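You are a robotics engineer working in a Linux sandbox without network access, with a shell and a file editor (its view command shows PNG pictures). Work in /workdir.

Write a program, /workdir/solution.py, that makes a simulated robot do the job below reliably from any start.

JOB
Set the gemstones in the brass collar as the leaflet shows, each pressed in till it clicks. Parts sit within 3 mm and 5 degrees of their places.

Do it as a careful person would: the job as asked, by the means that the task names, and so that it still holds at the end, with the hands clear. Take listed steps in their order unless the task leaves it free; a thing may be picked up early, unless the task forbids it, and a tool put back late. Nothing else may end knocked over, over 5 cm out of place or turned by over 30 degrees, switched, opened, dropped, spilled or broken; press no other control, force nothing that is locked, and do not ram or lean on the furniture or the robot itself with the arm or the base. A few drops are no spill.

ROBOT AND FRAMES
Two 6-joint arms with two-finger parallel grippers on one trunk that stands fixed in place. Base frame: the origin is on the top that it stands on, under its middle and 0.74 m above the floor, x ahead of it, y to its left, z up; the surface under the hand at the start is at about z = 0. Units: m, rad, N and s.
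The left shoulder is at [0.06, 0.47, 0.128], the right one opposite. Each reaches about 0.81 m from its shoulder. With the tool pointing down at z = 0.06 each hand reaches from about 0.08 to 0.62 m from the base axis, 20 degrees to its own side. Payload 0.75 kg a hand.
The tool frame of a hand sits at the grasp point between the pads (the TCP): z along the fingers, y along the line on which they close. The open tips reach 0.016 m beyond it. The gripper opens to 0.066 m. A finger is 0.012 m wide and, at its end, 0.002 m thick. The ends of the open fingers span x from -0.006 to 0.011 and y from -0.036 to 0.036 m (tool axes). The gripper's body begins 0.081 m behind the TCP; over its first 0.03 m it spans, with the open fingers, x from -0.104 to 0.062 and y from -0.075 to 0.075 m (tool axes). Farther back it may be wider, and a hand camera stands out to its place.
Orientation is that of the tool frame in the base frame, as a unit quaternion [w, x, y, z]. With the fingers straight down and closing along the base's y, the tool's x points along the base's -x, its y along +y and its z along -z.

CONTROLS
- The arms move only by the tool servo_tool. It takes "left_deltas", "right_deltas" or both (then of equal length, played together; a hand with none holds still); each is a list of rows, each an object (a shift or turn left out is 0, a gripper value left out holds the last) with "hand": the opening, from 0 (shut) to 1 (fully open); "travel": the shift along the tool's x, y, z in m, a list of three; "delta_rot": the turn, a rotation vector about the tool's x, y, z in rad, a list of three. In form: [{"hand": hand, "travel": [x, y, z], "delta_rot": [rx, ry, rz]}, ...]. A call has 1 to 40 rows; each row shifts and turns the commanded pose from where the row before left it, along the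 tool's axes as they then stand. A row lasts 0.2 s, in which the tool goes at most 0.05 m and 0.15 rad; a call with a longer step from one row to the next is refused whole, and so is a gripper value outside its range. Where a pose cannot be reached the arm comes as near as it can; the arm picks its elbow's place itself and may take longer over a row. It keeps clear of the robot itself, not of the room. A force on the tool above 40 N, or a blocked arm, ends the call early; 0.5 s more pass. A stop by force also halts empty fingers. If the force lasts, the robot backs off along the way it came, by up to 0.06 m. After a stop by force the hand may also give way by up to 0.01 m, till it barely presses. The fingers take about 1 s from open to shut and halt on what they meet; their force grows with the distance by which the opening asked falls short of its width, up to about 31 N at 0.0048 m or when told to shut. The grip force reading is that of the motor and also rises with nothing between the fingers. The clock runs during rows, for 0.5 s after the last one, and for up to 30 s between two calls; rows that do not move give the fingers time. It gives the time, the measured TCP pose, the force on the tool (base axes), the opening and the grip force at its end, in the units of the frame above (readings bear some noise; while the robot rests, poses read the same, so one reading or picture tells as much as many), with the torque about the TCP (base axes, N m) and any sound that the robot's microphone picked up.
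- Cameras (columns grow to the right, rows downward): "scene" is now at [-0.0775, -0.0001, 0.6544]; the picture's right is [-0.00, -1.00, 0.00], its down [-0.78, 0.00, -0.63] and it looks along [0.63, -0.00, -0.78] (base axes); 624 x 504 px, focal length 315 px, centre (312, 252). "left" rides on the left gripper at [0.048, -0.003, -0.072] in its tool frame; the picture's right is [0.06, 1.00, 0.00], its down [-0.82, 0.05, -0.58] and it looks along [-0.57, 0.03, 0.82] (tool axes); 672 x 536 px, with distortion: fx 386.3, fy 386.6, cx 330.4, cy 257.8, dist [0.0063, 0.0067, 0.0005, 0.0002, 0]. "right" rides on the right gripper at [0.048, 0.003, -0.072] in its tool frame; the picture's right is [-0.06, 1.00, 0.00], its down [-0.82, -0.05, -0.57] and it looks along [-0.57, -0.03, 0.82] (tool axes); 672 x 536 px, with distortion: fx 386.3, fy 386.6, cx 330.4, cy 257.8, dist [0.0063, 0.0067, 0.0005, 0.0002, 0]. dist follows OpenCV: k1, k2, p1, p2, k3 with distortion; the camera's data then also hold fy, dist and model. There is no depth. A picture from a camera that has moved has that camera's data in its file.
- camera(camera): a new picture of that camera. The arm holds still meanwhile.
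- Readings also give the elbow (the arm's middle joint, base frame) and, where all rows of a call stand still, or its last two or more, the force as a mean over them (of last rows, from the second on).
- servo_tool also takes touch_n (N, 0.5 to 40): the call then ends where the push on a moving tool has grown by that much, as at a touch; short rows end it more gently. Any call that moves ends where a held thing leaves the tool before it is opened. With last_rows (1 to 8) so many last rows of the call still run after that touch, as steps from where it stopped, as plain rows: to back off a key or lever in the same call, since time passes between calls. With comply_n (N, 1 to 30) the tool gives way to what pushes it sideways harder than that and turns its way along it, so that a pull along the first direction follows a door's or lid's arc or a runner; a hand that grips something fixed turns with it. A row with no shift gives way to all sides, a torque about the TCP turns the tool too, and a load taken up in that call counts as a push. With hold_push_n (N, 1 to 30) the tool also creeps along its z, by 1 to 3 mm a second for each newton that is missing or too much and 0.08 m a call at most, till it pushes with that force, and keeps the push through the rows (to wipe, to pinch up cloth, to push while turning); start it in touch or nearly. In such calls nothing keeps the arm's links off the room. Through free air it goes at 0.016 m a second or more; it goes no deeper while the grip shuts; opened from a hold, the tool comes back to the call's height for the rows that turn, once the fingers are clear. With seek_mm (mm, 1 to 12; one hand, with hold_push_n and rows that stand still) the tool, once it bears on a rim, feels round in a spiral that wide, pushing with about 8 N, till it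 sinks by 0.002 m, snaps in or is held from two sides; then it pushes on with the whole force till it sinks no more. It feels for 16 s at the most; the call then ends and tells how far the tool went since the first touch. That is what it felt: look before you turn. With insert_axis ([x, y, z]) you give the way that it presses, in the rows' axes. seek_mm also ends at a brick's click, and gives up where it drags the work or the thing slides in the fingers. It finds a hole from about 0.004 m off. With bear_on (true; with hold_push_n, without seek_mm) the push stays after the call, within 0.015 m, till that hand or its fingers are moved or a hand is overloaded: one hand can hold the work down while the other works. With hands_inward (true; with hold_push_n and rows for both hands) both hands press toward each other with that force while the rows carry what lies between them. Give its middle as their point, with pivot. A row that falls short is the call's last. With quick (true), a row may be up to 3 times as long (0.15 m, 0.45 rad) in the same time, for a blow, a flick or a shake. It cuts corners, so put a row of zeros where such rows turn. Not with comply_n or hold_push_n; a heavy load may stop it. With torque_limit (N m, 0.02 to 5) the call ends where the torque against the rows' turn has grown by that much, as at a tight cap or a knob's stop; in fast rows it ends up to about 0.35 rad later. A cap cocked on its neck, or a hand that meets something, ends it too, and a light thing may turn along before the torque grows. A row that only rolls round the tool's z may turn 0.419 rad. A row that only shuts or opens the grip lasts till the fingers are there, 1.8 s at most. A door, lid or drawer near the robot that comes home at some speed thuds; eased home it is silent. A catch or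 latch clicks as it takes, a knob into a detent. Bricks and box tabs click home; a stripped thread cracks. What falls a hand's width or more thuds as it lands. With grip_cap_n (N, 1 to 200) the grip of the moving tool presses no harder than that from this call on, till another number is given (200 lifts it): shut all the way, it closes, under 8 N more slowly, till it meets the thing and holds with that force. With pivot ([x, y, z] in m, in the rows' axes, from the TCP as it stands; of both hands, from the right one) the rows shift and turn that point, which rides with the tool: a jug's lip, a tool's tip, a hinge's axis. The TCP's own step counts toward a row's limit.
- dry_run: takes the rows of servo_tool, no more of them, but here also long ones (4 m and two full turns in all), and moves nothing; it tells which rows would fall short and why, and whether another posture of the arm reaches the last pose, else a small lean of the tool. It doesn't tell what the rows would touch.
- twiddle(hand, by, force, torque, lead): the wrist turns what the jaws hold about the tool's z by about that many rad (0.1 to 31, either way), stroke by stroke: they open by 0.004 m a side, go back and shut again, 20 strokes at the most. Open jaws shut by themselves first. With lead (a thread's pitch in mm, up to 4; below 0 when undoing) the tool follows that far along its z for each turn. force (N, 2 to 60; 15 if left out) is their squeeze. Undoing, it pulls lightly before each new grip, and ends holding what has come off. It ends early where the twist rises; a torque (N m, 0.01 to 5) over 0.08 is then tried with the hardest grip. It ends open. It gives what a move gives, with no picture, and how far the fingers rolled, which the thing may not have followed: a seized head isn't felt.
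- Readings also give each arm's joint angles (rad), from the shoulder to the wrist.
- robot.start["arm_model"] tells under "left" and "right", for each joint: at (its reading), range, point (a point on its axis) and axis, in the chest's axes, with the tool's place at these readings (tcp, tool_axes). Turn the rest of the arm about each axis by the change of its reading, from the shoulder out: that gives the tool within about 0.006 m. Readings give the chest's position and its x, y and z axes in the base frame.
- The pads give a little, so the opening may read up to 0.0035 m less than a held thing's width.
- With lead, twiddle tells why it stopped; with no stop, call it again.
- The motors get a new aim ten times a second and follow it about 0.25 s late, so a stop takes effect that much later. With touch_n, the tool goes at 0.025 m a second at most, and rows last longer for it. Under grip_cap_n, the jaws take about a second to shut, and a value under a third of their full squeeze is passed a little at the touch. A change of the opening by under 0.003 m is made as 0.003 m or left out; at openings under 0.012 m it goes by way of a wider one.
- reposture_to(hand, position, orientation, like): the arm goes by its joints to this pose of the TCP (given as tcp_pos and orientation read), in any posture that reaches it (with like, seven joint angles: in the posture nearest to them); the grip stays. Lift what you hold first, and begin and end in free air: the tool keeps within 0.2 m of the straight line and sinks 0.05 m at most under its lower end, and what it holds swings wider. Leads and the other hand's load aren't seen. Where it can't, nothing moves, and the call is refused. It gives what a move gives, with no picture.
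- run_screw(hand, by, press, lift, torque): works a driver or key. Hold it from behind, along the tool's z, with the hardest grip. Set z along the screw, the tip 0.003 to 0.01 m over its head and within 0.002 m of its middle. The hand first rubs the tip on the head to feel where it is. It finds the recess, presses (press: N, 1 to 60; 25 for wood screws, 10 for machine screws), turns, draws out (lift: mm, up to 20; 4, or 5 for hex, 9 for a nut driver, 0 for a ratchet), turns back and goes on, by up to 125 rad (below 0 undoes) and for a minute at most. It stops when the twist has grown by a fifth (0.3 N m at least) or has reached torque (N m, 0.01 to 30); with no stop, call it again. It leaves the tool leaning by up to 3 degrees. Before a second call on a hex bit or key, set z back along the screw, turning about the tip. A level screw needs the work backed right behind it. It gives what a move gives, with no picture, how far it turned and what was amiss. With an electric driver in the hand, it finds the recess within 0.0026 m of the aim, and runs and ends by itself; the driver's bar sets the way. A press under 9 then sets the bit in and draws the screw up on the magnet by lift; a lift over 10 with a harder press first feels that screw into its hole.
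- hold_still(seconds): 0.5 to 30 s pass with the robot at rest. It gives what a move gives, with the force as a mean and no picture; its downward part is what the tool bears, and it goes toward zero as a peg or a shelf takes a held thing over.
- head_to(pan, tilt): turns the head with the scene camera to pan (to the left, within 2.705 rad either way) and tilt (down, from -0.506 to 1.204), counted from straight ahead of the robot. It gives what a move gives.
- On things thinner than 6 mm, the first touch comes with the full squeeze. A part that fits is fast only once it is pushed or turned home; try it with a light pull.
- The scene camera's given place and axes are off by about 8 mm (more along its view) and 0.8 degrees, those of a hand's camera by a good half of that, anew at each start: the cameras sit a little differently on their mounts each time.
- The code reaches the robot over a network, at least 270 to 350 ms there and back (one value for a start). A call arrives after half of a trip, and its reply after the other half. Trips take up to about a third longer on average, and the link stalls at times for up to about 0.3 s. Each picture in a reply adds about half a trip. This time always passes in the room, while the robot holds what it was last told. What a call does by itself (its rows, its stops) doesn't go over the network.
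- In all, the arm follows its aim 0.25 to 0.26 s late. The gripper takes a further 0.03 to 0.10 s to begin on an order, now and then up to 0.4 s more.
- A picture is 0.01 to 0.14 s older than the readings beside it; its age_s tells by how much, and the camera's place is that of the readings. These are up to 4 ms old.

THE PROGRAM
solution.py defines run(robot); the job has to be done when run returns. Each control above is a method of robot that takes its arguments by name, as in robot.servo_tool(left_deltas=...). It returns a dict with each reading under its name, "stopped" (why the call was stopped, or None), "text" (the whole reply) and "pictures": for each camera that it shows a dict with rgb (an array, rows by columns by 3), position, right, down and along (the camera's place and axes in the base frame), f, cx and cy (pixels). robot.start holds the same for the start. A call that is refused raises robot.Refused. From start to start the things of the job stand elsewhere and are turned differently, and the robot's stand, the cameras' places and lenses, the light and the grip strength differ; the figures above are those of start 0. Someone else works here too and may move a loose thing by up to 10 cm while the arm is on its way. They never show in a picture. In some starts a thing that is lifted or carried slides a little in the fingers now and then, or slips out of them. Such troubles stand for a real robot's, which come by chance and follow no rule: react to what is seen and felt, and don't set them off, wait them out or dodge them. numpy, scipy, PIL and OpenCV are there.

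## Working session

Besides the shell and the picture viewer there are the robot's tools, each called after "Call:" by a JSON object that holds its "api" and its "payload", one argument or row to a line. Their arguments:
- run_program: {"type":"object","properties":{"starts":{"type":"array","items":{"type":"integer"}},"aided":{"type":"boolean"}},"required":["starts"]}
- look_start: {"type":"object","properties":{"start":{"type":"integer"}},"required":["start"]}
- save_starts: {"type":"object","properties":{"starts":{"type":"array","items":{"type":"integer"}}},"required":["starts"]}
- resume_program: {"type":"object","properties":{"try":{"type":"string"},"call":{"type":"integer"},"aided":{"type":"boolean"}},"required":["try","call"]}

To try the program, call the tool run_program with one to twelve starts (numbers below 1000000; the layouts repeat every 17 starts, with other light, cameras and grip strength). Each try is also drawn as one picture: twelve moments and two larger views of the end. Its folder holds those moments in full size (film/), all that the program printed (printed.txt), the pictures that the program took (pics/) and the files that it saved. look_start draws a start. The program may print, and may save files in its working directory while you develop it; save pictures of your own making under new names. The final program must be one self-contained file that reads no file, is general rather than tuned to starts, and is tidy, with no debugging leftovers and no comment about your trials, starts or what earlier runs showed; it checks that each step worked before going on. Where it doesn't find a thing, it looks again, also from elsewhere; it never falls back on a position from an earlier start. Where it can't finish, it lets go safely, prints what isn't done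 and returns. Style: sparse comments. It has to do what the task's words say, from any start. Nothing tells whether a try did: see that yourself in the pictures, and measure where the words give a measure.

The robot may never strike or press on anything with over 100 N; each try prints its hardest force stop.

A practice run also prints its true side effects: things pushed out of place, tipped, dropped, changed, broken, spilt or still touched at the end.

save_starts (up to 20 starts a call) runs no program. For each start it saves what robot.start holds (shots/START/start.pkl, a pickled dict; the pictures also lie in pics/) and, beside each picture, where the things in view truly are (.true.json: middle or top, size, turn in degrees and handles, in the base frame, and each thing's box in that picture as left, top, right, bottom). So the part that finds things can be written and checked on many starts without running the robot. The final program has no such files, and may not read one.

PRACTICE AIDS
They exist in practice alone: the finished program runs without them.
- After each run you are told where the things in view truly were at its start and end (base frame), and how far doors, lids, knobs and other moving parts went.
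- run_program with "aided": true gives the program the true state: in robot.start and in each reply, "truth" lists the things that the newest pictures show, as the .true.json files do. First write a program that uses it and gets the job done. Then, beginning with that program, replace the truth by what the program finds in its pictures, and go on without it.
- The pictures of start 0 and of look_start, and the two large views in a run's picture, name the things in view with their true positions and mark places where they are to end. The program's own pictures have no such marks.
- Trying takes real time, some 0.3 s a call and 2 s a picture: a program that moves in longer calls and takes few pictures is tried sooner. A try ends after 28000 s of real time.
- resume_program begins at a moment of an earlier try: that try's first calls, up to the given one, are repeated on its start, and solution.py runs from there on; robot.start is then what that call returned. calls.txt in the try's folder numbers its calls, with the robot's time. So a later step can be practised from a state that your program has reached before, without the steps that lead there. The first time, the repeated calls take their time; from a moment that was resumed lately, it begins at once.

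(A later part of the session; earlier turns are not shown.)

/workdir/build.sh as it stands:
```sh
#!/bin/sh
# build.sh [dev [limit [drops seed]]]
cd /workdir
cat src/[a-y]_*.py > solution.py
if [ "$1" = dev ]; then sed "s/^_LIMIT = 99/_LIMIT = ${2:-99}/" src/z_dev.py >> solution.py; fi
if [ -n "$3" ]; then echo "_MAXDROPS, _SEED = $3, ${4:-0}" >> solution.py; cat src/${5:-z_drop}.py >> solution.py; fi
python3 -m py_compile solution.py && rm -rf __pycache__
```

```bash
cd /workdir; cat src/e_job.py
```

```text
CARRY_Z = 0.062
HOLD = 0.0048
PICK_REACH = 0.59
SET_REACH = 0.565
LOOKOUTS = [(0.22, 0.36), (0.2, 0.26), (0.1, 0.28), (0.32, 0.3), (0.3, 0.43), (0.26, 0.15), (0.14, 0.14), (0.38, 0.17)]


class Job:
    def __init__(self, robot):
        self.model = Model()
        self.left, self.right = self.arms = [Arm(robot, side, self.model) for side in ('left', 'right')]
        self.mount_views = {arm: [View(robot.start['pictures'][arm.side])] for arm in self.arms}
        self.collar_known = False
        self.busy = None
        self.filled, self.balked, self.loose = [], set(), []
        self.last_seen = {kind: np.array([0.23, -0.27 if kind == 'white' else 0.27, 0]) for kind in STONES}
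        self.foot = None
        self.misses = 0

    def other(self, arm):
        return self.left if arm is self.right else self.right

    def travel(self, arm, p, yaw, opening=None):
        """Goes to a place by way of a height that clears the work."""
        p, at = np.array(p, float), arm.where()
        if at[2] < CARRY_Z - 0.012:
            arm.move(np.r_[at[:2], CARRY_Z])
        arm.anchor()
        if not arm.move(np.r_[p[:2], max(p[2], CARRY_Z)], upright(yaw), opening=opening):
            raise Failed('the arm was stopped on its way')

    def park(self, arm):
        self.travel(arm, [0.25, 0.3 * arm.sign, 0.12], -0.7 * arm.sign)

    def take_turn(self, arm):
        if self.busy is not arm:
            self.park(self.other(arm))
            self.busy = arm

    def see_collar(self, arm, view, spread=(0.003, 0.02), reaches=(8, 5, 3, 2), least=25, also=()):
        origin, R = collar_frame(self.model.x[Model.COLLAR])
        pose = R.T @ (view.p - origin), R.T @ view.R
        fit = fit_collar(view, pose, [*self.filled, *also], spread, reaches, view.hidden)
        if fit is None or fit[2] < least or fit[3] < 0.65:
            return False
        (p, axes), info = fit[:2]

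        def misfit(x):
            origin, R = collar_frame(x[Model.COLLAR])
            eye, turned = arm.camera(view.q, x)
            return np.r_[R.T @ (eye - origin) - p, log_rot(R.T @ turned @ axes.T)]

        lever = np.cross(np.eye(3), axes @ arm.mount[1].T @ (arm.mount[0] - FINGERTIPS))
        shift = np.block([[np.eye(3), lever.T], [np.zeros((3, 3)), np.eye(3)]])
        noise = shift @ np.diag([0.0003] * 3 + [0.003] * 3) ** 2 @ shift.T
        done = self.model.update(misfit, info, noise, 8)
        view.p, view.R = arm.camera(view.q)
        return done

    def see_stone(self, arm, view, stone):
        seen = view.R.T @ (stone.base - view.p)

        def misfit(x):
            eye, axes = arm.camera(view.q, x)
            return axes.T @ (x[Model.STONE] - eye) - seen

        noise = np.eye(3) * (0.0002 + 0.001 * seen[2]) ** 2 + np.outer(seen, seen) * 0.012 ** 2
        done = self.model.update(misfit, view.R.T @ stone.info @ view.R, noise, 6)
        view.p, view.R = arm.camera(view.q)
        return done

    def learn_arm(self, arm):
        """Finds the collar and, from several views of it, the errors of the arm."""
        self.take_turn(arm)
        s = arm.sign
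        for x, y in ((0.26, 0.1), (0.2, 0.06), (0.32, 0.06), (0.26, 0.17), (0.26, 0.0)):
            self.travel(arm, [x, y * s, 0.17], -s * np.pi / 2, FULL_OPEN)
            view = arm.look()
            self.mount_views[arm].append(view)
            mount = fit_mount(self.mount_views[arm], arm.width, arm.given_mount)
            if mount is None:
                continue
            arm.mount = mount
            view.p, view.R = arm.camera(view.q)
            view.hidden[:] = 0
            hide_fingers(view, arm.width, mount)
            score, place = spot_collar(view)
            if score < 0.25:
                continue
            origin, R = collar_frame(place)
            if not self.collar_known:
                self.model.restart(Model.COLLAR, place, [0.1, 0.1, 0.5, 0.001])
            known, turned = collar_frame(self.model.x[Model.COLLAR])
            view.p, view.R = known + turned @ R.T @ (view.p - origin), turned @ R.T @ view.R
            if self.see_collar(arm, view, (0.01, 0.05), (16, 10, 6, 4, 2.5, 2), 250):
                self.collar_known = True
                break
        else:
            raise Failed('the collar was not found')
        for ahead, aside, z, yaw in ((0.01, 0.07, 0.1, -1.57), (-0.03, 0.05, 0.1, -0.7), (-0.05, 0.03, 0.08, 0.3),
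                                     (0.05, 0.05, 0.09, -2.5)):
            self.travel(arm, np.r_[self.model.x[Model.COLLAR][:2] + [ahead, s * aside], z], s * yaw)
            self.see_collar(arm, arm.look(), (0.006, 0.04), (20, 12, 7, 4, 2.5, 2))

    def levels(self, p):
        """The heights at which a stone may stand at this place, the likeliest first."""
        origin, R = collar_frame(self.model.x[Model.COLLAR])
        x, y, _ = R.T @ (p - origin)
        if np.hypot(x - INNER_EDGE[0], y) < INNER_EDGE[1]:
            return [BOSS_Z + origin[2]]
        if np.hypot(x - OUTER_EDGE[0], y) < OUTER_EDGE[1][0]:
            return [SEAT_Z + 0.001 + origin[2]]
        return [STAND_Z] if abs(x) < 0.11 and abs(y) < 0.115 else [TRAY_Z, 0]

    def is_fixture(self, p):
        """Whether a stone that is set, or a bolt of the clamps, is at this place."""
        bolts = [self.model.on_collar([0.02, y, 0]) for y in (-0.135, 0.135)]
        return any(apart(p, place) < 0.012 for place in bolts + [self.model.seat(k) for k in self.filled])

    def note(self, kind, place):
        if place[0] < 0.45 and not self.is_fixture(place) and all(apart(place, p) > 0.012 for _, p in self.loose):
            self.loose.append((kind, place))

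    def note_stones(self, view):
        for kind in STONES:
            for stone in spot_stones(view, kind, TRAY_Z, view.hidden):
                ray = stone.base - view.p
                place = view.p + ray * (self.levels(stone.base)[0] - view.p[2]) / ray[2]
                if stone.score > 0.8 and np.linalg.norm(place - stone.base) < 0.06 * np.linalg.norm(ray):
                    self.note(kind, place)

    def look_at(self, p):
        """Notes the loose stones about a place."""
        arm = min(self.arms, key=lambda arm: arm.reach(p) - 0.1 * (arm is self.busy))
        self.take_turn(arm)
        self.travel(arm, [p[0], p[1] + 0.08 * arm.sign, 0.19], -arm.sign * np.pi / 2, FULL_OPEN)
        self.note_stones(arm.look())

    def find(self, kind):
        """The place of the loose stone of this kind that is nearest to the collar; looks round till one is known."""
        places = [np.array([x, (y - 0.08) * side, 0]) for x, y in LOOKOUTS for side in (1, -1)]
        places.sort(key=lambda p: apart(p, self.last_seen[kind]))
        while all(other != kind for other, _ in self.loose):
            if not places:
                raise Missing(f'no loose {kind} stone was found')
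            self.look_at(places.pop(0))
        middle = self.model.on_collar(np.zeros(3))
        self.loose.sort(key=lambda stone: (stone[0] != kind, apart(stone[1], middle)))
        self.last_seen[kind] = self.loose.pop(0)[1]
        return self.last_seen[kind]

    def pick_yaw(self, arm, kind, place):
        """The hand's heading, turned where need be so that the fingers miss the other stones."""
        def cost(yaw):
            across = circle(yaw + np.pi / 2) * (STONES[kind][0] + 0.009)
            gaps = [apart(p, place + side * across) - STONES[other][0] for other, p in others for side in (-1, 1)]
            return abs(yaw - natural) + 500 * max(0, 0.012 - min(gaps, default=1))

        others = self.loose + [(KINDS[k], self.model.seat(k)) for k in self.filled]
        natural = heading(place - arm.shoulder) + (0, 0.8, -0.8, 1.4)[self.misses % 4]
        return min(natural + np.arange(-1.2, 1.3, 0.2), key=cost)

    def close_in(self, arm, kind, place, yaw):
        """Brings the open fingers down to a stone, looking at it twice; returns the middle of its foot."""
        model, levels = self.model, self.levels(place)
        model.restart(Model.STONE, np.r_[place[:2], levels[0]], [0.01, 0.01, 0.004])
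        self.travel(arm, np.r_[place[:2], levels[0] + 0.045], yaw, 2 * STONES[kind][0] + 0.015)
        for reach in (0.012, 0.003):
            view = arm.look()
            if levels[0] > TRAY_Z:
                self.see_collar(arm, view)
            stone = search_stone(view, kind, model.x[Model.STONE], UP, view.hidden, np.eye(3)[:2], reach,
                                 np.eye(3) * 0.004 ** 2)
            if stone.score < 0.45 or not self.see_stone(arm, view, stone) or self.is_fixture(stone.base):
                self.note_stones(view)
                raise Failed(f'a {kind} stone is no longer where it was seen')
            if reach > 0.01:
                arm.move(np.r_[model.x[Model.STONE][:2], levels[0] + height(kind) + 0.007], upright(yaw), speed=0.008)
        level = levels[-1] if model.x[Model.STONE][2] < 0.0047 - 0.3 * STONES[kind][0] else levels[0]
        model.update(lambda x: x[Model.STONE][2:] - level, np.eye(1) * 1e9, np.eye(1) * 0.0003 ** 2, 3)
        return np.r_[model.x[Model.STONE][:2], level]

    def pick(self, arm, kind, place, yaw):
        """Takes a stone by the upper half of its wall, so that its foot can enter a socket."""
        self.take_turn(arm)
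        place = self.close_in(arm, kind, place, yaw)
        goal, size = place + UP * HOLD, 2 * STONES[kind][0]
        for _ in range(3):
            arm.move(goal + UP * 0.004, upright(yaw), speed=0.008)
            arm.aim(goal, FINGERTIPS, 0.0008)
            arm.lower(goal[2], FINGERTIPS)
            arm.grip(0)
            p, R, _ = arm.hand(arm.q, np.zeros(3))
            self.foot = R.T @ (place - p) * [1, 0, 1]
            closed_on_it = abs(arm.width - size + 0.001) < 0.003
            if closed_on_it and 0.0193 < self.foot[2] < 0.0225 and abs(self.foot[0]) < 0.0035:
                arm.holding, self.misses = arm.width, 0
                return
            arm.grip(size + 0.015)
            if not closed_on_it:
                break
        self.misses += 1
        self.note(kind, place)
        raise Failed(f'the fingers did not close well on a {kind} stone')

    def hover(self, arm, kind):
        """Looks where the held stone is in the hand, and where the collar is."""
        view = arm.look()
        close = copy.copy(view)
        close.p, close.R = arm.mount
        stone = search_stone(close, kind, self.foot, -UP, 0 * view.hidden, np.eye(3)[::2], 0.004, np.eye(3) * 0.002 ** 2)
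        if stone.sure:
            ray, change = stone.base - close.p, stone.base - self.foot
            noise = np.eye(3) * 0.0001 ** 2 + np.outer(ray, ray) * 0.01 ** 2
            spread = np.eye(3) * (0.0005 ** 2 + np.sum(np.cross(change, unit(ray)) ** 2))
            self.foot = self.foot + spread @ np.linalg.solve(spread + noise, change)
        close.cover(view.hidden, silhouette(kind, self.foot, -UP, close.p)[0], 6)
        self.see_collar(arm, view)

    def bring(self, arm, kind, target, yaw):
        """Brings the held stone over a point of the collar's frame."""
        self.travel(arm, self.model.on_collar(target) + upright(yaw) @ (FINGERTIPS - self.foot), yaw)
        self.hover(arm, kind)

    def let_go(self, arm, kind):
        """Opens the fingers and lifts them just over the stone."""
        arm.grip(2 * STONES[kind][0] + 0.008)
        arm.move(arm.where() + UP * (height(kind) + 0.008), speed=0.01)

    def stand_on_boss(self, arm, kind):
        """Stands the held stone on the boss inside the collar, where both arms reach it."""
        middle = self.model.on_collar([INNER_EDGE[0], 0, BOSS_Z])
        target = np.array([INNER_EDGE[0] - 0.01, np.clip(-middle[1], -0.02, 0.02), BOSS_Z])
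        yaw = heading(middle - arm.shoulder)
        self.bring(arm, kind, target, yaw)
        arm.move(self.model.on_collar(target) + UP * 0.007, upright(yaw), self.foot, speed=0.008)
        arm.lower(self.model.on_collar(target)[2] - 0.003, self.foot, 1)
        self.note(kind, arm.where(self.foot))
        self.let_go(arm, kind)

    def socket_yaw(self, arm, k):
        """Fingers across the row, with the camera facing along the collar where the wrist allows it."""
        seat = self.model.seat(k)
        along = heading(seat - self.model.on_collar([INNER_EDGE[0], 0, 0])) + np.pi / 2
        natural = heading(seat - arm.shoulder)
        toward = self.model.on_collar([-0.03, 0, 0]) - seat
        return min((along, along + np.pi), key=lambda yaw: 10 * (abs(wrap(yaw - natural)) > 2.7)
                   + 0.1 * abs(wrap(yaw - natural)) - 10 * circle(yaw) @ toward)

    def enter(self, arm, k):
        """Lowers the held stone into the mouth of its socket; tells whether it sank in."""
        kind, lip, yaw = KINDS[k], np.r_[SOCKETS[k], RIM_Z], self.socket_yaw(arm, k)
        self.bring(arm, kind, lip, yaw)
        for _ in range(4):
            arm.move(self.model.on_collar(lip) + UP * 0.005, upright(yaw), self.foot, speed=0.007)
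            self.hover(arm, kind)
            goal = self.model.on_collar(lip)
            arm.aim(goal, self.foot, 0.0006)
            arm.lower(goal[2] - 0.005, self.foot, 1)
            arm.stir(goal, self.foot)
            self.model.nudge()
            if arm.clicked or arm.where(self.foot)[2] < goal[2] - 0.0009:
                return True
        return False

    def see_seated(self, arm, k):
        """Where the stone at a socket is; None if none is there."""
        view = arm.look()
        self.see_collar(arm, view, also=[k])
        seat = self.model.seat(k) + UP * 0.0005
        stone = search_stone(view, KINDS[k], seat, UP, view.hidden, np.eye(3)[:2], 0.004, np.eye(3) * 0.001 ** 2)
        ray = stone.base + UP * 0.006 - view.p
        return stone.base + ray * (seat[2] - stone.base[2]) / ray[2] if stone.score > 0.4 else None

    def press_home(self, arm, k):
        """Presses the stone in a socket on its dome, with the fingertips a little apart, till it clicks."""
        kind, place = KINDS[k], self.see_seated(arm, k)
        if not arm.clicked and place is not None and apart(place, self.model.seat(k)) < 0.003:
            top = self.model.seat(k) + UP * height(kind)
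            arm.move(top + UP * 0.008, upright(self.socket_yaw(arm, k)), opening=0.004, speed=0.005)
            arm.aim(top, FINGERTIPS, 0.0008)
            arm.lower(top[2] - 0.002, FINGERTIPS, 1)
            if arm.where()[2] < top[2] + 0.0035:
                arm.press(top[2] - 0.003)
            arm.move(top + UP * 0.017, speed=0.01)
            self.model.nudge()
        if not arm.clicked:
            self.balked.add(k)
            self.look_at(self.model.seat(k))
            raise Failed(f'a {kind} stone did not click')
        self.filled.append(k)

    def advance(self, kind):
        """Takes one stone a stage on: to the boss, or into its socket."""
        place = self.find(kind)
        k = min(self.empty(kind), key=lambda k: apart(self.model.seat(k), place))
        seat = self.model.seat(k)
        arm = min(self.arms, key=lambda arm: 100 * max(arm.reach(place), PICK_REACH) + arm.reach(seat))
        arm.clicked = False
        if apart(place, seat) < 0.005 and k not in self.balked:
            self.take_turn(arm)
            self.travel(arm, seat, self.socket_yaw(arm, k), 2 * STONES[kind][0] + 0.008)
        else:
            at_socket = apart(place, seat) < 0.01
            self.pick(arm, kind, place, self.socket_yaw(arm, k) if at_socket else self.pick_yaw(arm, kind, place))
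            self.balked.discard(k)
            if at_socket or arm.reach(seat) > max(SET_REACH, self.other(arm).reach(seat)) or not self.enter(arm, k):
                return self.stand_on_boss(arm, kind)
            self.let_go(arm, kind)
        self.press_home(arm, k)

    def empty(self, kind):
        return [k for k in range(len(KINDS)) if KINDS[k] == kind and k not in self.filled]

    def set_all(self, kind):
        for _ in range(4 * KINDS.count(kind) + 8):
            if not self.empty(kind):
                return
            try:
                self.advance(kind)
            except Dropped as trouble:
                print(trouble)
                self.last_seen[kind] = self.busy.where()
                self.look_at(self.last_seen[kind])
            except Missing:
                raise
            except Failed as trouble:
                print(trouble)
                if self.busy.holding:
                    self.stand_on_boss(self.busy, kind)

    def run(self):
        for arm in self.arms:
            arm.anchor()
        for arm in (self.right, self.left):
            self.learn_arm(arm)
        for kind in ORDER:
            self.set_all(kind)
        self.park(self.busy)


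def run(robot):
    Job(robot).run()
```

```bash
cd /workdir; cat src/z_dev.py src/z_drop.py; cat dev.py nt.sh show.py an16.py; ls runs; nproc
```

```text
# ---- development only ----
import pickle, traceback, time
_LOG, _OUT = [], []
_LIMIT = 99
def note(*a):
    f = lambda x: (np.round(x, 2).tolist() if isinstance(x, (np.ndarray, float, np.floating)) else x)
    _OUT.append('%4d ' % len(_LOG) + ' '.join(str(f(x)) for x in a))
_PLAIN = ('t:', 'left_', 'right_', 'chest', 'head', 'taken', 'left joints', 'right joints', 'stops so far')
class _Spy:
    def __init__(s, robot):
        s.r = robot; s.start = robot.start; s.Refused = robot.Refused
    def __getattr__(s, name):
        def call(**kw):
            try: r = getattr(s.r, name)(**kw)
            except s.r.Refused as e:
                _LOG.append((name, kw, {'refused': str(e)})); note('REFUSED', name, str(e)); raise
            c = dict(r); c['pictures'] = {k: {a: b for a, b in p.items() if a != 'rgb'} for k, p in r.get('pictures', {}).items()}
            _LOG.append((name, kw, c))
            extra = [x for x in r['text'].split('\n') if not x.startswith(_PLAIN)]
            if extra or r.get('stopped'): note('   TEXT', r.get('stopped'), extra)
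            return r
        return call
def _wrap(cls, name, after, before=None):
    if not hasattr(cls, name): return
    f = getattr(cls, name)
    def g(s, *a, **k):
        b = before(s, *a, **k) if before else None
        r = f(s, *a, **k); after(s, r, b, *a, **k); return r
    setattr(cls, name, g)
_PLAY = []
def _sent(s, r, b, *a, **k):
    rep = _LOG[-1][2]
    _PLAY.append((len(_LOG), s.side, b[0], b[1], s.q, s.command))
    note('     ', s.side[0], 'tip', s.where() * 1000, 'lag', np.round((s.q - s.command) * 1000).astype(int), 'F', rep.get(s.side + '_force'), 'w', s.width * 1000, rep.get(s.side + '_grasp_force'))
_wrap(Arm, 'send', _sent, lambda s, *a, **k: (s.q, s.command))
_wrap(Arm, 'move', lambda s, r, b, p, R=None, point=FINGERTIPS, **k: note('   move err', (s.where(point) - p) * 1000))
_wrap(Arm, 'aim', lambda s, r, b, p, point, tol: note('   aim', r, 'at', (s.where(point) - p) * 1000))
_wrap(Arm, 'lower', lambda s, r, b, z, point, *a: note('   lower', r, 'dz', (s.where(point)[2] - z) * 1000))
_wrap(Job, 'see_collar', lambda s, r, b, arm, v, *a, **k: note('  see_collar', r, _FIT[0], 'shift', (arm.where() - s.model.seat(6) - b) * 1000, 'collar', s.model.x[Model.COLLAR] * 1000), lambda s, arm, *a, **k: arm.where() - s.model.seat(6))
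_wrap(Job, 'see_stone', lambda s, r, b, arm, v, st: note('  see_stone', r, 'shift', (s.model.x[Model.STONE] - arm.where() - b) * 1000, 'at', s.model.x[Model.STONE] * 1000), lambda s, arm, *a: s.model.x[Model.STONE] - arm.where())
_wrap(Job, 'hover', lambda s, r, b, *a: note('  see_held', b * 1000, '->', s.foot * 1000), lambda s, *a: s.foot)
_wrap(Job, 'pick', lambda s, r, b, *a: note('PICKED', s.foot * 1000), lambda s, arm, kind, place, *a: note('PICK', arm.side, kind, place * 1000))
_wrap(Job, 'note_stones', lambda s, r, b, *a: note('LOOSE', [(k[0], np.round(p[:2] * 1000, 1).tolist()) for k, p, *_ in s.loose]))
_wrap(Job, 'learn_arm', lambda s, r, b, arm: note('LEARNT', arm.side, s.model.x[Model.ARM[arm.side]] * 1000, 'mount', (arm.mount[0] - arm.given_mount[0]) * 1000))
_wrap(Arm, 'stir', lambda s, r, b, p, point: note('LAND', 'landed', b * 1000, 'stirred', (s.where(point) - p) * 1000, 'foot', point * 1000), lambda s, p, point: s.where(point) - p)
_wrap(Arm, 'press', lambda s, r, b, low: note('PRESS', r, 'calls', len(_LOG) - b[1], 'touch', (b[0][2] - low - 0.003) * 1000, 'moved', (s.where() - b[0]) * 1000, _LOG[-1][2].get(s.side + '_force')), lambda s, low: (s.where(), len(_LOG)))
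_wrap(Job, 'see_seated', lambda s, r, b, arm, k: note('SEEN', r if r is None else (r - s.model.seat(k)) * 1000))
_wrap(Job, 'enter', lambda s, r, b, *a: note('ENTERED', r), lambda s, arm, k: note('SETTING', arm.side, k, KINDS[k]))
_print = print
def print(*a):
    note('PRINT', *a); _print(len(_LOG), *a)
def _set(s, r, b, arm, k, *a):
    note('SET', k, KINDS[k], r, 'seat', s.model.seat(k) * 1000)
    if len(s.filled) >= _LIMIT: raise KeyboardInterrupt
_wrap(Job, 'press_home', _set)
_wrap(Model, 'update', lambda s, r, b, misfit, info, *a: len(info) == 1 and note('LEVEL', b * 1000, r, s.x[Model.STONE][2] * 1000), lambda s, *a: s.x[Model.STONE][2])
_FIT = [None]; _fc = fit_collar
def fit_collar(*a):
    r = _fc(*a); _FIT[0] = r and (r[2], round(float(r[3]), 2)); return r
_ss = search_stone
def search_stone(view, kind, base, axis, mask, ways, reach, spread):
    r = _ss(view, kind, base, axis, mask, ways, reach, spread)
    if spread[0, 0] < 0.009 ** 2: note('  search', kind, 'score', r.score, 'outline', r.outline, 'off', (r.base - base) * 1000)
    return r
_run = run
def run(robot):
    try: _run(_Spy(robot))
    except KeyboardInterrupt: pass
    except Exception: traceback.print_exc(); note(traceback.format_exc())
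    finally:
        _print('calls', len(_LOG), 'set', sum(' SET ' in x for x in _OUT))
        open('notes.txt', 'w').write('\n'.join(_OUT) + '\n')
        pickle.dump((robot.start, _LOG, _PLAY), open('log.pkl', 'wb'))

# forced drops, for trying the recovery
_rng = np.random.default_rng(_SEED)
_servo = Arm.servo
_DROPS = [0]
def _dropping(s, rows):
    far = np.linalg.norm([r['travel'] for r in rows], axis=1).sum()
    if s.holding and s.where()[2] > 0.05 and far > 0.02 and _DROPS[0] < _MAXDROPS and _rng.random() < (0.6 if far > 0.1 else 0.12):
        i = int(_rng.integers(0, max(1, len(rows) - 3) if far > 0.1 else 2))
        rows = [dict(r) for r in rows[:i + 3]]; rows[i]['hand'] = (s.holding + 0.008) / FULL_OPEN
        s.holding = 0; _DROPS[0] += 1
        _servo(s, rows); s.anchor(); s.grip(0)
        note('FORCED at', s.where() * 1000)
        raise Dropped('forced drop')
    return _servo(s, rows)
Arm.servo = _dropping
_KNOWN = []
def _truth(s, r, b):
    t = _LOG[-1][2].get('truth') or []
    for x in (t['things'] if isinstance(t, dict) else t):
        if 'gem' in x['name'] and all(x['name'] != y['name'] or np.abs(np.subtract(x['centre'], y['centre'])).max() > 0.004 or abs(x['tilt'] - y['tilt']) > 5 for y in _KNOWN):
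            _KNOWN.append(x)
            if _DROPS[0]: note('TRUTH', x['name'], x['centre'], 'tilt', x['tilt'], 'yaw', x['yaw'], x['foot_top_z'])
_wrap(Arm, 'look', _truth)
import glob,pickle,sys,json
exec(''.join(open(f).read() for f in sorted(glob.glob('/workdir/src/[a-y]_*.py'))))
np.set_printoptions(suppress=True,linewidth=200)
def load_old(run):
    L=pickle.load(open(run+'/log.pkl','rb'));out=[];last=L[0]
    for l in L[1:]:
        if 'cmd' in l: last=l
        for k,p in l.get('pictures',{}).items(): out.append((k,p,last))
    return L[0],out
def nominal(pic,l,side):
    v=View(pic);R=from_quat(l[side+'_orientation']);return R.T@(v.p-l[side+'_tcp_pos']),R.T@v.R
def draw(v,uv,col=(255,0,0),im=None,s=2):
    if im is None:
        im=v.rgb.copy();im[v.hidden>0]=im[v.hidden>0]*0.7+[0,0,60];im=cv2.resize(np.clip(im,0,255).astype(np.uint8),None,fx=s,fy=s,interpolation=cv2.INTER_CUBIC)
    for p in np.reshape(uv,(-1,2)): cv2.circle(im,tuple(np.round((p+.5)*s-.5).astype(int).tolist()),1,col,-1)
    return im
def save(ims,cols,name='/workdir/tmp/a.png',sc=1):
    ims=list(ims)
    while len(ims)%cols: ims.append(ims[0]*0)
    g=np.vstack([np.hstack(ims[i:i+cols]) for i in range(0,len(ims),cols)])
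    cv2.imwrite(name,cv2.resize(g,None,fx=sc,fy=sc,interpolation=cv2.INTER_AREA)[:,:,::-1])
def load(run):
    st,LOG,PLAY=pickle.load(open(run+'/log.pkl','rb'))
    files=sorted([f for f in glob.glob(run+'/pics/*.png') if not f.split('/')[-1].startswith('000_')],key=lambda f:int(f.split('/')[-1].split('_')[0]))
    F={};k=0
    for n,(name,kw,r) in enumerate(LOG,1):
        if name=='camera': F[n]=files[k];k+=1
    return st,LOG,PLAY,F
#!/bin/sh
# nt.sh run_start pattern [from to]
grep -E "${2:-LAND|PRESS|SEEN|SET|PICK|TEXT|PRINT|LOOSE|REFUSED|Error}" /workdir/runs/$1/notes.txt | awk -v a=${3:-0} -v b=${4:-99999} '$1>=a && $1<=b' | cut -c1-${W:-170}
# show.py run cols scale n1 n2 ... | a-b   (call numbers of the notes); scale<0: crop about the fingers
from dev import *
run=glob.glob(f'runs/{sys.argv[1]}*')[0];st,LOG,PLAY,F=load(run);ims=[];sc=float(sys.argv[3])
for a in sys.argv[4:]:
    lo,hi=(map(int,a.split('-')) if '-' in a else (int(a),int(a)))
    for n in F:
        if lo<=n<=hi:
            im=cv2.imread(F[n])[:,:,::-1]
            if im.shape[:2]!=(536,672): im=cv2.copyMakeBorder(im,0,536-im.shape[0],0,672-im.shape[1],0)
            if sc<0: im=im[30:330,180:490]
            im=cv2.resize(im,None,fx=abs(sc),fy=abs(sc),interpolation=cv2.INTER_CUBIC if abs(sc)>1 else cv2.INTER_AREA)
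            cv2.putText(im,f'{n} '+F[n].split('_')[-1][0],(5,im.shape[0]-8),0,0.7,(255,255,0),2);ims.append(im)
save(ims,int(sys.argv[2]))
from dev import *
import time
class FR:
    def __init__(s,st): s.start=st
for run in sorted(sum([glob.glob('runs/'+a+'*') for a in sys.argv[1:]],[])):
    st,LOG,PLAY,F=load(run);out=[]
    for side in ('right','left'):
      arm=Arm(FR(st),side,Model());views=[View(st['pictures'][side])]
      for n in [n for n in F if side in LOG[n-1][2]['pictures']][:1]:
        pic=dict(LOG[n-1][2]['pictures'][side]);pic['rgb']=cv2.imread(F[n])[:,:,::-1];v=View(pic);views.append(v)
        m=fit_mount(views,0.066,arm.given_mount);hide_fingers(v,0.066,m)
        sc,pl=spot_collar(v);o,R=collar_frame(pl)
        fit=fit_collar(v,(R.T@(v.p-o),R.T@v.R),[],(0.01,0.05),(16,10,6,4,2.5,2),v.hidden)
        out.append('%s %.2f %s %d %.2f'%(side[0],sc,(pl[:3]*[1000,1000,57]).round(),fit[2],fit[3]))
    print(run[5:],*out,sep=' | ')
002_start4
003_start0
004_start5
005_start2
006_start0
007_start0
008_start5
009_start5
010_start5
011_start5
012_start5
013_start5
014_start0
015_start0
016_start11
016_start14
016_start3
016_start5
017_start14
017_start18
017_start19
017_start21
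017_start23
017_start24
018_start25
018_start26
018_start27
018_start29
018_start30
018_start32
018_start33
018_start39
019_start25
019_start29
2
```

```bash
cd /workdir; ./build.sh; cp solution.py sol_clean_v2.py; cp -r src src_v2; W=220 ./nt.sh 019_start25 'TRUTH|DROP' | head -70
```

```text
  58 TRUTH red gemstone [0.252, 0.043, 0.027] tilt 0 yaw -126.0 [0.018, 0.035]
  74 TRUTH red gemstone [0.253, -0.04, 0.066] tilt 0 yaw -106.0 [0.057, 0.074]
  76 TRUTH red gemstone [0.252, -0.041, 0.036] tilt 0 yaw -106.0 [0.027, 0.045]
  83 TRUTH red gemstone [0.252, -0.041, 0.031] tilt 0 yaw -107.0 [0.022, 0.039]
 117 TRUTH blue gemstone [0.274, 0.021, 0.032] tilt 0 yaw -173.0 [0.024, 0.04]
 131 TRUTH blue gemstone [0.324, -0.02, 0.07] tilt 1 yaw -106.0 [0.062, 0.078]
 139 TRUTH blue gemstone [0.324, -0.019, 0.03] tilt 0 yaw -106.0 [0.022, 0.038]
 153 TRUTH blue gemstone [0.272, 0.009, 0.063] tilt 0 yaw -172.0 [0.055, 0.071]
 155 TRUTH blue gemstone [0.272, 0.009, 0.038] tilt 0 yaw -172.0 [0.03, 0.046]
 160 TRUTH blue gemstone [0.273, 0.011, 0.03] tilt 0 yaw -172.0 [0.022, 0.038]
 187 TRUTH blue gemstone [0.309, 0.027, 0.032] tilt 0 yaw -108.0 [0.024, 0.04]
 205 TRUTH blue gemstone [0.271, -0.064, 0.032] tilt 128 yaw -65.0 [0.016, 0.047]
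 217 TRUTH blue gemstone [0.261, -0.069, 0.03] tilt 152 yaw -77.0 [0.017, 0.044]
 230 TRUTH blue gemstone [0.274, -0.092, 0.067] tilt 153 yaw -25.0 [0.054, 0.081]
 232 TRUTH blue gemstone [0.273, -0.092, 0.038] tilt 154 yaw -25.0 [0.025, 0.052]
 239 TRUTH blue gemstone [0.274, -0.09, 0.029] tilt 167 yaw -26.0 [0.018, 0.04]
 260 TRUTH blue gemstone [0.275, -0.09, 0.029] tilt 179 yaw -25.0 [0.021, 0.037]
 273 TRUTH blue gemstone [0.326, -0.021, 0.066] tilt 179 yaw -96.0 [0.058, 0.074]
 281 TRUTH blue gemstone [0.325, -0.021, 0.03] tilt 180 yaw -96.0 [0.022, 0.038]
 295 TRUTH blue gemstone [0.286, -0.025, 0.03] tilt 0 yaw -114.0 [0.022, 0.038]
 308 TRUTH blue gemstone [0.273, -0.091, 0.068] tilt 1 yaw -49.0 [0.06, 0.076]
 310 TRUTH blue gemstone [0.273, -0.09, 0.038] tilt 1 yaw -50.0 [0.03, 0.046]
 316 TRUTH blue gemstone [0.273, -0.091, 0.03] tilt 0 yaw -50.0 [0.022, 0.038]
 338 TRUTH green gemstone [0.315, 0.035, 0.065] tilt 1 yaw 154.0 [0.058, 0.073]
 340 TRUTH green gemstone [0.316, 0.035, 0.038] tilt 0 yaw 154.0 [0.031, 0.045]
 345 TRUTH green gemstone [0.316, 0.036, 0.03] tilt 0 yaw 154.0 [0.022, 0.037]
 372 TRUTH green gemstone [0.257, 0.135, 0.007] tilt 0 yaw -169.0 [0.0, 0.015]
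 387 TRUTH green gemstone [0.364, 0.028, 0.065] tilt 0 yaw 48.0 [0.058, 0.073]
 389 TRUTH green gemstone [0.363, 0.026, 0.038] tilt 0 yaw 48.0 [0.031, 0.045]
 395 TRUTH green gemstone [0.364, 0.028, 0.03] tilt 0 yaw 48.0 [0.022, 0.037]
 417 TRUTH green gemstone [0.327, -0.019, 0.07] tilt 1 yaw -119.0 [0.063, 0.078]
 427 TRUTH green gemstone [0.325, -0.019, 0.029] tilt 0 yaw -120.0 [0.022, 0.037]
 442 TRUTH green gemstone [0.356, -0.086, 0.029] tilt 0 yaw -14.0 [0.022, 0.037]
 457 TRUTH green gemstone [0.363, -0.108, 0.069] tilt 1 yaw 133.0 [0.061, 0.076]
 459 TRUTH green gemstone [0.364, -0.108, 0.038] tilt 1 yaw 133.0 [0.03, 0.045]
 466 TRUTH green gemstone [0.364, -0.108, 0.03] tilt 0 yaw 132.0 [0.022, 0.037]
 538 TRUTH green gemstone [0.325, 0.263, 0.012] tilt 0 yaw -94.0 [0.005, 0.02]
 584 TRUTH green gemstone [0.317, -0.115, 0.067] tilt 0 yaw -12.0 [0.06, 0.074]
 586 TRUTH green gemstone [0.318, -0.116, 0.036] tilt 0 yaw -12.0 [0.028, 0.043]
 592 TRUTH green gemstone [0.317, -0.116, 0.03] tilt 0 yaw -11.0 [0.022, 0.037]
 617 TRUTH white gemstone [0.291, -0.279, 0.013] tilt 90 yaw 3.0 [0.002, 0.023]
 634 TRUTH white gemstone [0.286, -0.221, 0.008] tilt 90 yaw -74.0 [-0.003, 0.018]
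 651 TRUTH white gemstone [0.27, -0.193, 0.008] tilt 90 yaw -114.0 [0.0, 0.015]
 665 TRUTH white gemstone [0.341, -0.117, 0.064] tilt 0 yaw 61.0 [0.058, 0.071]
 667 TRUTH white gemstone [0.343, -0.115, 0.035] tilt 0 yaw 61.0 [0.028, 0.042]
 672 TRUTH white gemstone [0.341, -0.116, 0.029] tilt 0 yaw 62.0 [0.022, 0.036]
 687 TRUTH white gemstone [0.33, -0.346, 0.012] tilt 0 yaw -94.0 [0.005, 0.018]
 706 TRUTH white gemstone [0.31, -0.234, 0.008] tilt 90 yaw -27.0 [-0.003, 0.018]
 706 TRUTH white gemstone [0.284, -0.23, 0.007] tilt 90 yaw 99.0 [-0.001, 0.016]
 722 TRUTH white gemstone [0.314, -0.23, 0.007] tilt 90 yaw -14.0 [-0.003, 0.018]
 722 TRUTH white gemstone [0.323, -0.365, 0.012] tilt 0 yaw -96.0 [0.005, 0.018]
 722 TRUTH white gemstone [0.377, -0.382, 0.012] tilt 0 yaw -96.0 [0.005, 0.018]
 735 TRUTH white gemstone [0.328, -0.363, 0.012] tilt 0 yaw -97.0 [0.005, 0.018]
 735 TRUTH white gemstone [0.381, -0.381, 0.012] tilt 0 yaw -97.0 [0.005, 0.018]
 749 TRUTH white gemstone [0.318, -0.226, 0.007] tilt 90 yaw -3.0 [-0.001, 0.016]
 749 TRUTH white gemstone [0.282, -0.204, 0.008] tilt 90 yaw 95.0 [0.0, 0.015]
 749 TRUTH white gemstone [0.337, -0.359, 0.012] tilt 0 yaw -93.0 [0.005, 0.018]
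 749 TRUTH white gemstone [0.391, -0.373, 0.012] tilt 0 yaw -94.0 [0.005, 0.018]
 762 TRUTH white gemstone [0.323, -0.222, 0.007] tilt 90 yaw 178.0 [-0.003, 0.018]
 775 TRUTH white gemstone [0.328, -0.222, 0.008] tilt 90 yaw 174.0 [-0.003, 0.018]
 775 TRUTH white gemstone [0.34, -0.355, 0.012] tilt 0 yaw -94.0 [0.005, 0.018]
 788 TRUTH white gemstone [0.333, -0.222, 0.008] tilt 90 yaw -179.0 [-0.001, 0.016]
 798 TRUTH white gemstone [0.397, -0.366, 0.012] tilt 0 yaw -94.0 [0.005, 0.018]
 811 TRUTH white gemstone [0.339, -0.218, 0.008] tilt 90 yaw 177.0 [-0.003, 0.018]
 811 TRUTH white gemstone [0.345, -0.35, 0.012] tilt 0 yaw -94.0 [0.005, 0.018]
 825 TRUTH white gemstone [0.343, -0.218, 0.007] tilt 90 yaw 175.0 [-0.001, 0.016]
 844 TRUTH white gemstone [0.294, -0.109, 0.066] tilt 0 yaw -16.0 [0.059, 0.072]
 846 TRUTH white gemstone [0.294, -0.107, 0.036] tilt 0 yaw -16.0 [0.029, 0.043]
 857 TRUTH white gemstone [0.294, -0.108, 0.029] tilt 0 yaw -15.0 [0.022, 0.036]
 888 TRUTH white gemstone [0.507, -0.166, 0.008] tilt 99 yaw 127.0 [-0.003, 0.019]
```

```bash
cd /workdir; W=200 ./nt.sh 019_start25 'PRINT|PICK|FORCED|SET |LOOSE' 190 920 | head -80; W=200 ./nt.sh 019_start29 'TRUTH|FORCED|PRINT' | head -90
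```

```text
 197 PICKED [0.31, 0.0, 20.06]
 202 FORCED at [269.28, -85.89, 62.63]
 202 PRINT forced drop
 205 LOOSE [('g', [259.9, 190.1]), ('g', [202.5, 197.1]), ('g', [271.7, 300.2]), ('b', [266.6, -61.6])]
 205 PICK right blue [266.63, -61.63, 21.5]
 213 PICKED [0.49, 0.0, 21.42]
 214 PRINT a stone slipped out of the fingers
 217 LOOSE [('g', [259.9, 190.1]), ('g', [202.5, 197.1]), ('g', [271.7, 300.2]), ('b', [253.4, -67.8])]
 217 PICK right blue [253.38, -67.82, 21.42]
 226 PICKED [1.24, 0.0, 20.61]
 260 LOOSE [('g', [259.9, 190.1]), ('g', [202.5, 197.1]), ('g', [271.7, 300.2]), ('b', [269.6, -88.6])]
 260 PRINT a blue stone did not click
 260 PICK right blue [269.64, -88.63, 20.99]
 269 PICKED [-0.44, 0.0, 20.19]
 277 PICK right blue [322.06, -21.04, 22.93]
 287 PICKED [2.17, -0.0, 19.32]
 292 FORCED at [293.03, -54.92, 62.81]
 292 PRINT forced drop
 295 LOOSE [('g', [259.9, 190.1]), ('g', [202.5, 197.1]), ('g', [271.7, 300.2]), ('b', [280.8, -26.0])]
 295 PICK right blue [280.81, -26.03, 19.2]
 304 PICKED [1.47, -0.0, 21.14]
 324 SET 4 blue None seat [267.3, -92.02, 19.26]
 324 PICK left green [259.95, 190.13, 5.0]
 334 PICKED [0.65, -0.0, 20.46]
 354 SET 10 green None seat [312.25, 34.18, 19.33]
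 354 PICK left green [202.48, 197.11, 5.0]
 364 PICKED [0.46, -0.0, 20.62]
 369 FORCED at [276.22, 117.48, 62.5]
 369 PRINT forced drop
 372 LOOSE [('g', [271.7, 300.2]), ('g', [254.9, 135.5])]
 372 PICK left green [254.91, 135.52, 5.0]
 383 PICKED [0.46, 0.0, 21.28]
 403 SET 12 green None seat [360.03, 25.9, 19.44]
 403 PICK left green [271.74, 300.25, 5.0]
 413 PICKED [1.27, 0.0, 20.96]
 421 PICK right green [321.48, -21.38, 19.53]
 434 PICKED [0.7, 0.0, 20.15]
 439 FORCED at [352.11, -96.55, 62.44]
 439 PRINT forced drop
 442 LOOSE [('g', [350.8, -87.6])]
 442 PICK right green [350.78, -87.62, 19.38]
 453 PICKED [1.23, 0.0, 19.74]
 474 SET 0 green None seat [358.12, -110.92, 19.5]
 477 LOOSE []
 480 LOOSE []
 483 LOOSE [('w', [273.3, -279.4]), ('w', [379.3, -314.4]), ('w', [326.4, -296.8])]
 486 LOOSE [('w', [273.3, -279.4]), ('w', [379.3, -314.4]), ('w', [326.4, -296.8])]
 491 LOOSE [('w', [273.3, -279.4]), ('w', [379.3, -314.4]), ('w', [326.4, -296.8])]
 494 LOOSE [('w', [273.3, -279.4]), ('w', [379.3, -314.4]), ('w', [326.4, -296.8])]
 499 LOOSE [('w', [273.3, -279.4]), ('w', [379.3, -314.4]), ('w', [326.4, -296.8])]
 502 LOOSE [('w', [273.3, -279.4]), ('w', [379.3, -314.4]), ('w', [326.4, -296.8]), ('w', [316.6, -371.7]), ('w', [263.8, -354.2]), ('w', [369.3, -389.1])]
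 507 LOOSE [('w', [273.3, -279.4]), ('w', [379.3, -314.4]), ('w', [326.4, -296.8]), ('w', [316.6, -371.7]), ('w', [263.8, -354.2]), ('w', [369.3, -389.1])]
 512 LOOSE [('w', [273.3, -279.4]), ('w', [379.3, -314.4]), ('w', [326.4, -296.8]), ('w', [316.6, -371.7]), ('w', [263.8, -354.2]), ('w', [369.3, -389.1])]
 515 LOOSE [('w', [273.3, -279.4]), ('w', [379.3, -314.4]), ('w', [326.4, -296.8]), ('w', [316.6, -371.7]), ('w', [263.8, -354.2]), ('w', [369.3, -389.1])]
 520 LOOSE [('w', [273.3, -279.4]), ('w', [379.3, -314.4]), ('w', [326.4, -296.8]), ('w', [316.6, -371.7]), ('w', [263.8, -354.2]), ('w', [369.3, -389.1]), ('g', [330.3, 289.6])]
 520 PICK left green [330.33, 289.65, 5.0]
 530 PICKED [0.01, -0.0, 21.26]
 535 FORCED at [329.41, 205.9, 62.3]
 535 PRINT forced drop
 538 LOOSE [('w', [273.3, -279.4]), ('w', [326.4, -296.8]), ('w', [379.3, -314.4]), ('w', [263.8, -354.2]), ('w', [316.6, -371.7]), ('w', [369.3, -389.1]), ('g', [325.0, 260.8])]
 538 PICK left green [324.99, 260.79, 5.0]
 548 PICKED [-0.44, 0.0, 20.02]
 556 PICK right green [322.08, -21.76, 18.67]
 580 PICKED [1.13, 0.0, 20.25]
 600 SET 2 green None seat [311.76, -118.32, 19.57]
 600 PICK right white [273.33, -279.37, 5.0]
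 609 PICKED [2.13, 0.0, 20.43]
 614 FORCED at [286.12, -130.6, 61.14]
 614 PRINT forced drop
 617 LOOSE [('w', [326.4, -296.8]), ('w', [379.3, -314.4]), ('w', [263.8, -354.2]), ('w', [316.6, -371.7]), ('w', [369.3, -389.1])]
 617 PICK right white [326.37, -296.85, 5.0]
 626 PICKED [1.07, 0.0, 20.74]
 631 FORCED at [332.63, -184.76, 60.66]
 631 PRINT forced drop
 634 LOOSE [('w', [379.3, -314.4]), ('w', [263.8, -354.2]), ('w', [316.6, -371.7]), ('w', [369.3, -389.1]), ('w', [284.4, -279.0])]
 634 PICK right white [284.4, -278.98, 5.0]
 643 PICKED [0.91, 0.0, 20.16]
 648 FORCED at [314.09, -193.39, 61.35]
 648 PRINT forced drop
 651 LOOSE [('w', [379.3, -314.4]), ('w', [263.8, -354.2]), ('w', [316.6, -371.7]), ('w', [369.3, -389.1])]
  54 FORCED at [260.44, 8.57, 64.29]
  54 PRINT forced drop
  57 TRUTH red gemstone [0.287, 0.034, 0.031] tilt 168 yaw 137.0 [0.018, 0.043]
  71 TRUTH red gemstone [0.253, 0.012, 0.067] tilt 168 yaw 109.0 [0.055, 0.079]
  73 TRUTH red gemstone [0.252, 0.012, 0.038] tilt 168 yaw 109.0 [0.026, 0.05]
  79 TRUTH red gemstone [0.252, 0.014, 0.03] tilt 175 yaw 108.0 [0.02, 0.04]
  98 PRINT a red stone did not click
 111 TRUTH red gemstone [0.325, 0.001, 0.066] tilt 177 yaw 139.0 [0.056, 0.075]
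 118 TRUTH red gemstone [0.324, 0.001, 0.031] tilt 180 yaw 139.0 [0.022, 0.039]
 128 TRUTH red gemstone [0.254, 0.01, 0.067] tilt 180 yaw 109.0 [0.059, 0.076]
 157 FORCED at [332.33, -1.14, 30.57]
 157 PRINT forced drop
 161 TRUTH red gemstone [0.366, 0.02, 0.031] tilt 0 yaw 90.0 [0.022, 0.039]
 174 TRUTH red gemstone [0.251, 0.011, 0.066] tilt 0 yaw 55.0 [0.057, 0.075]
 176 TRUTH red gemstone [0.251, 0.012, 0.034] tilt 1 yaw 55.0 [0.026, 0.043]
 192 TRUTH red gemstone [0.252, 0.011, 0.03] tilt 0 yaw 55.0 [0.021, 0.038]
 203 FORCED at [270.17, 155.46, 62.85]
 203 PRINT forced drop
 206 TRUTH blue gemstone [0.258, 0.208, 0.013] tilt 0 yaw -139.0 [0.005, 0.021]
 221 FORCED at [285.16, 69.87, 63.38]
 221 PRINT forced drop
 224 TRUTH blue gemstone [0.241, 0.142, 0.008] tilt 180 yaw -157.0 [0.0, 0.016]
 239 TRUTH blue gemstone [0.272, 0.063, 0.061] tilt 178 yaw 135.0 [0.053, 0.069]
 241 TRUTH blue gemstone [0.273, 0.063, 0.03] tilt 178 yaw 135.0 [0.022, 0.038]
 263 TRUTH blue gemstone [0.326, 0.001, 0.065] tilt 180 yaw -155.0 [0.058, 0.073]
 272 TRUTH blue gemstone [0.324, 0.001, 0.03] tilt 180 yaw -155.0 [0.022, 0.038]
 294 PRINT the fingers did not close well on a blue stone
 298 TRUTH blue gemstone [0.326, 0.001, 0.03] tilt 167 yaw -154.0 [0.019, 0.041]
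 308 TRUTH blue gemstone [0.274, -0.042, 0.068] tilt 168 yaw -132.0 [0.057, 0.08]
 310 TRUTH blue gemstone [0.272, -0.043, 0.038] tilt 167 yaw -132.0 [0.027, 0.049]
 316 TRUTH blue gemstone [0.274, -0.042, 0.029] tilt 167 yaw -132.0 [0.018, 0.04]
 333 TRUTH blue gemstone [0.272, -0.042, 0.029] tilt 180 yaw -133.0 [0.021, 0.037]
 333 PRINT a blue stone did not click
 353 TRUTH blue gemstone [0.326, -0.004, 0.068] tilt 178 yaw 158.0 [0.059, 0.076]
 373 TRUTH blue gemstone [0.277, -0.043, 0.069] tilt 180 yaw -133.0 [0.061, 0.077]
 375 TRUTH blue gemstone [0.274, -0.042, 0.036] tilt 180 yaw -133.0 [0.028, 0.044]
 469 FORCED at [330.44, 2.52, 61.26]
 469 PRINT forced drop
 472 TRUTH blue gemstone [0.301, 0.036, 0.03] tilt 0 yaw -82.0 [0.022, 0.038]
 489 TRUTH blue gemstone [0.275, 0.063, 0.066] tilt 0 yaw -150.0 [0.058, 0.074]
 491 TRUTH blue gemstone [0.273, 0.063, 0.037] tilt 0 yaw -150.0 [0.029, 0.044]
 498 TRUTH blue gemstone [0.273, 0.062, 0.03] tilt 0 yaw -151.0 [0.022, 0.038]
 521 TRUTH blue gemstone [0.272, -0.04, 0.074] tilt 1 yaw -173.0 [0.066, 0.082]
 524 FORCED at [280.01, -40.64, 41.59]
 524 PRINT forced drop
 528 TRUTH blue gemstone [0.271, -0.04, 0.03] tilt 0 yaw -174.0 [0.022, 0.038]
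 558 FORCED at [322.77, 90.86, 62.42]
 558 PRINT forced drop
 561 TRUTH green gemstone [0.318, 0.087, 0.028] tilt 168 yaw 124.0 [0.018, 0.038]
 585 TRUTH green gemstone [0.318, 0.087, 0.028] tilt 180 yaw 122.0 [0.021, 0.036]
 585 PRINT a green stone did not click
 599 FORCED at [331.1, 40.38, 62.3]
 599 PRINT forced drop
 602 TRUTH green gemstone [0.317, 0.092, 0.03] tilt 116 yaw 132.0 [0.015, 0.045]
 608 PRINT a green stone did not click
 621 TRUTH green gemstone [0.324, 0.0, 0.07] tilt 116 yaw -118.0 [0.055, 0.085]
 631 TRUTH green gemstone [0.323, 0.0, 0.031] tilt 116 yaw -117.0 [0.016, 0.046]
 641 TRUTH green gemstone [0.316, -0.066, 0.07] tilt 116 yaw -13.0 [0.055, 0.085]
 643 TRUTH green gemstone [0.316, -0.067, 0.039] tilt 116 yaw -13.0 [0.024, 0.054]
 650 TRUTH green gemstone [0.316, -0.066, 0.03] tilt 116 yaw -13.0 [0.015, 0.045]
 656 PRINT a green stone did not click
 672 TRUTH green gemstone [0.318, 0.088, 0.065] tilt 0 yaw 152.0 [0.057, 0.072]
 674 TRUTH green gemstone [0.319, 0.087, 0.037] tilt 1 yaw 152.0 [0.03, 0.044]
 679 TRUTH green gemstone [0.316, 0.087, 0.03] tilt 0 yaw 152.0 [0.022, 0.037]
 706 FORCED at [371.01, 80.58, 63.4]
 706 PRINT forced drop
 709 TRUTH green gemstone [0.364, 0.081, 0.031] tilt 20 yaw 94.0 [0.02, 0.042]
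 748 TRUTH green gemstone [0.311, -0.068, 0.03] tilt 113 yaw -42.0 [0.018, 0.043]
 752 PRINT a green stone did not click
 760 PRINT a green stone did not click
 774 FORCED at [339.49, 11.39, 63.05]
 774 PRINT forced drop
 777 TRUTH green gemstone [0.329, -0.006, 0.029] tilt 0 yaw -141.0 [0.022, 0.037]
 798 TRUTH green gemstone [0.314, -0.065, 0.067] tilt 1 yaw -37.0 [0.06, 0.075]
 800 TRUTH green gemstone [0.315, -0.057, 0.048] tilt 2 yaw -37.0 [0.04, 0.056]
 800 TRUTH green gemstone [0.311, -0.065, 0.031] tilt 96 yaw 6.0 [0.018, 0.044]
 808 TRUTH green gemstone [0.319, -0.065, 0.046] tilt 35 yaw -40.0 [0.033, 0.058]
 822 TRUTH green gemstone [0.315, -0.063, 0.047] tilt 30 yaw -43.0 [0.034, 0.059]
 841 FORCED at [324.21, -56.77, 62.06]
 841 PRINT forced drop
 844 TRUTH green gemstone [0.308, -0.165, 0.01] tilt 90 yaw 180.0 [-0.003, 0.022]
 858 TRUTH green gemstone [0.316, -0.065, 0.069] tilt 108 yaw 91.0 [0.055, 0.084]
 860 TRUTH green gemstone [0.316, -0.065, 0.037] tilt 108 yaw 91.0 [0.023, 0.052]
 866 TRUTH green gemstone [0.314, -0.061, 0.03] tilt 114 yaw 98.0 [0.015, 0.046]
 870 PRINT a green stone did not click
 891 TRUTH green gemstone [0.329, -0.003, 0.031] tilt 115 yaw -2.0 [0.018, 0.045]
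 901 FORCED at [338.52, -3.7, 60.44]
 901 PRINT forced drop
 917 TRUTH green gemstone [0.311, -0.066, 0.068] tilt 90 yaw -66.0 [0.055, 0.081]
 919 TRUTH green gemstone [0.312, -0.064, 0.038] tilt 90 yaw -66.0 [0.025, 0.05]
```

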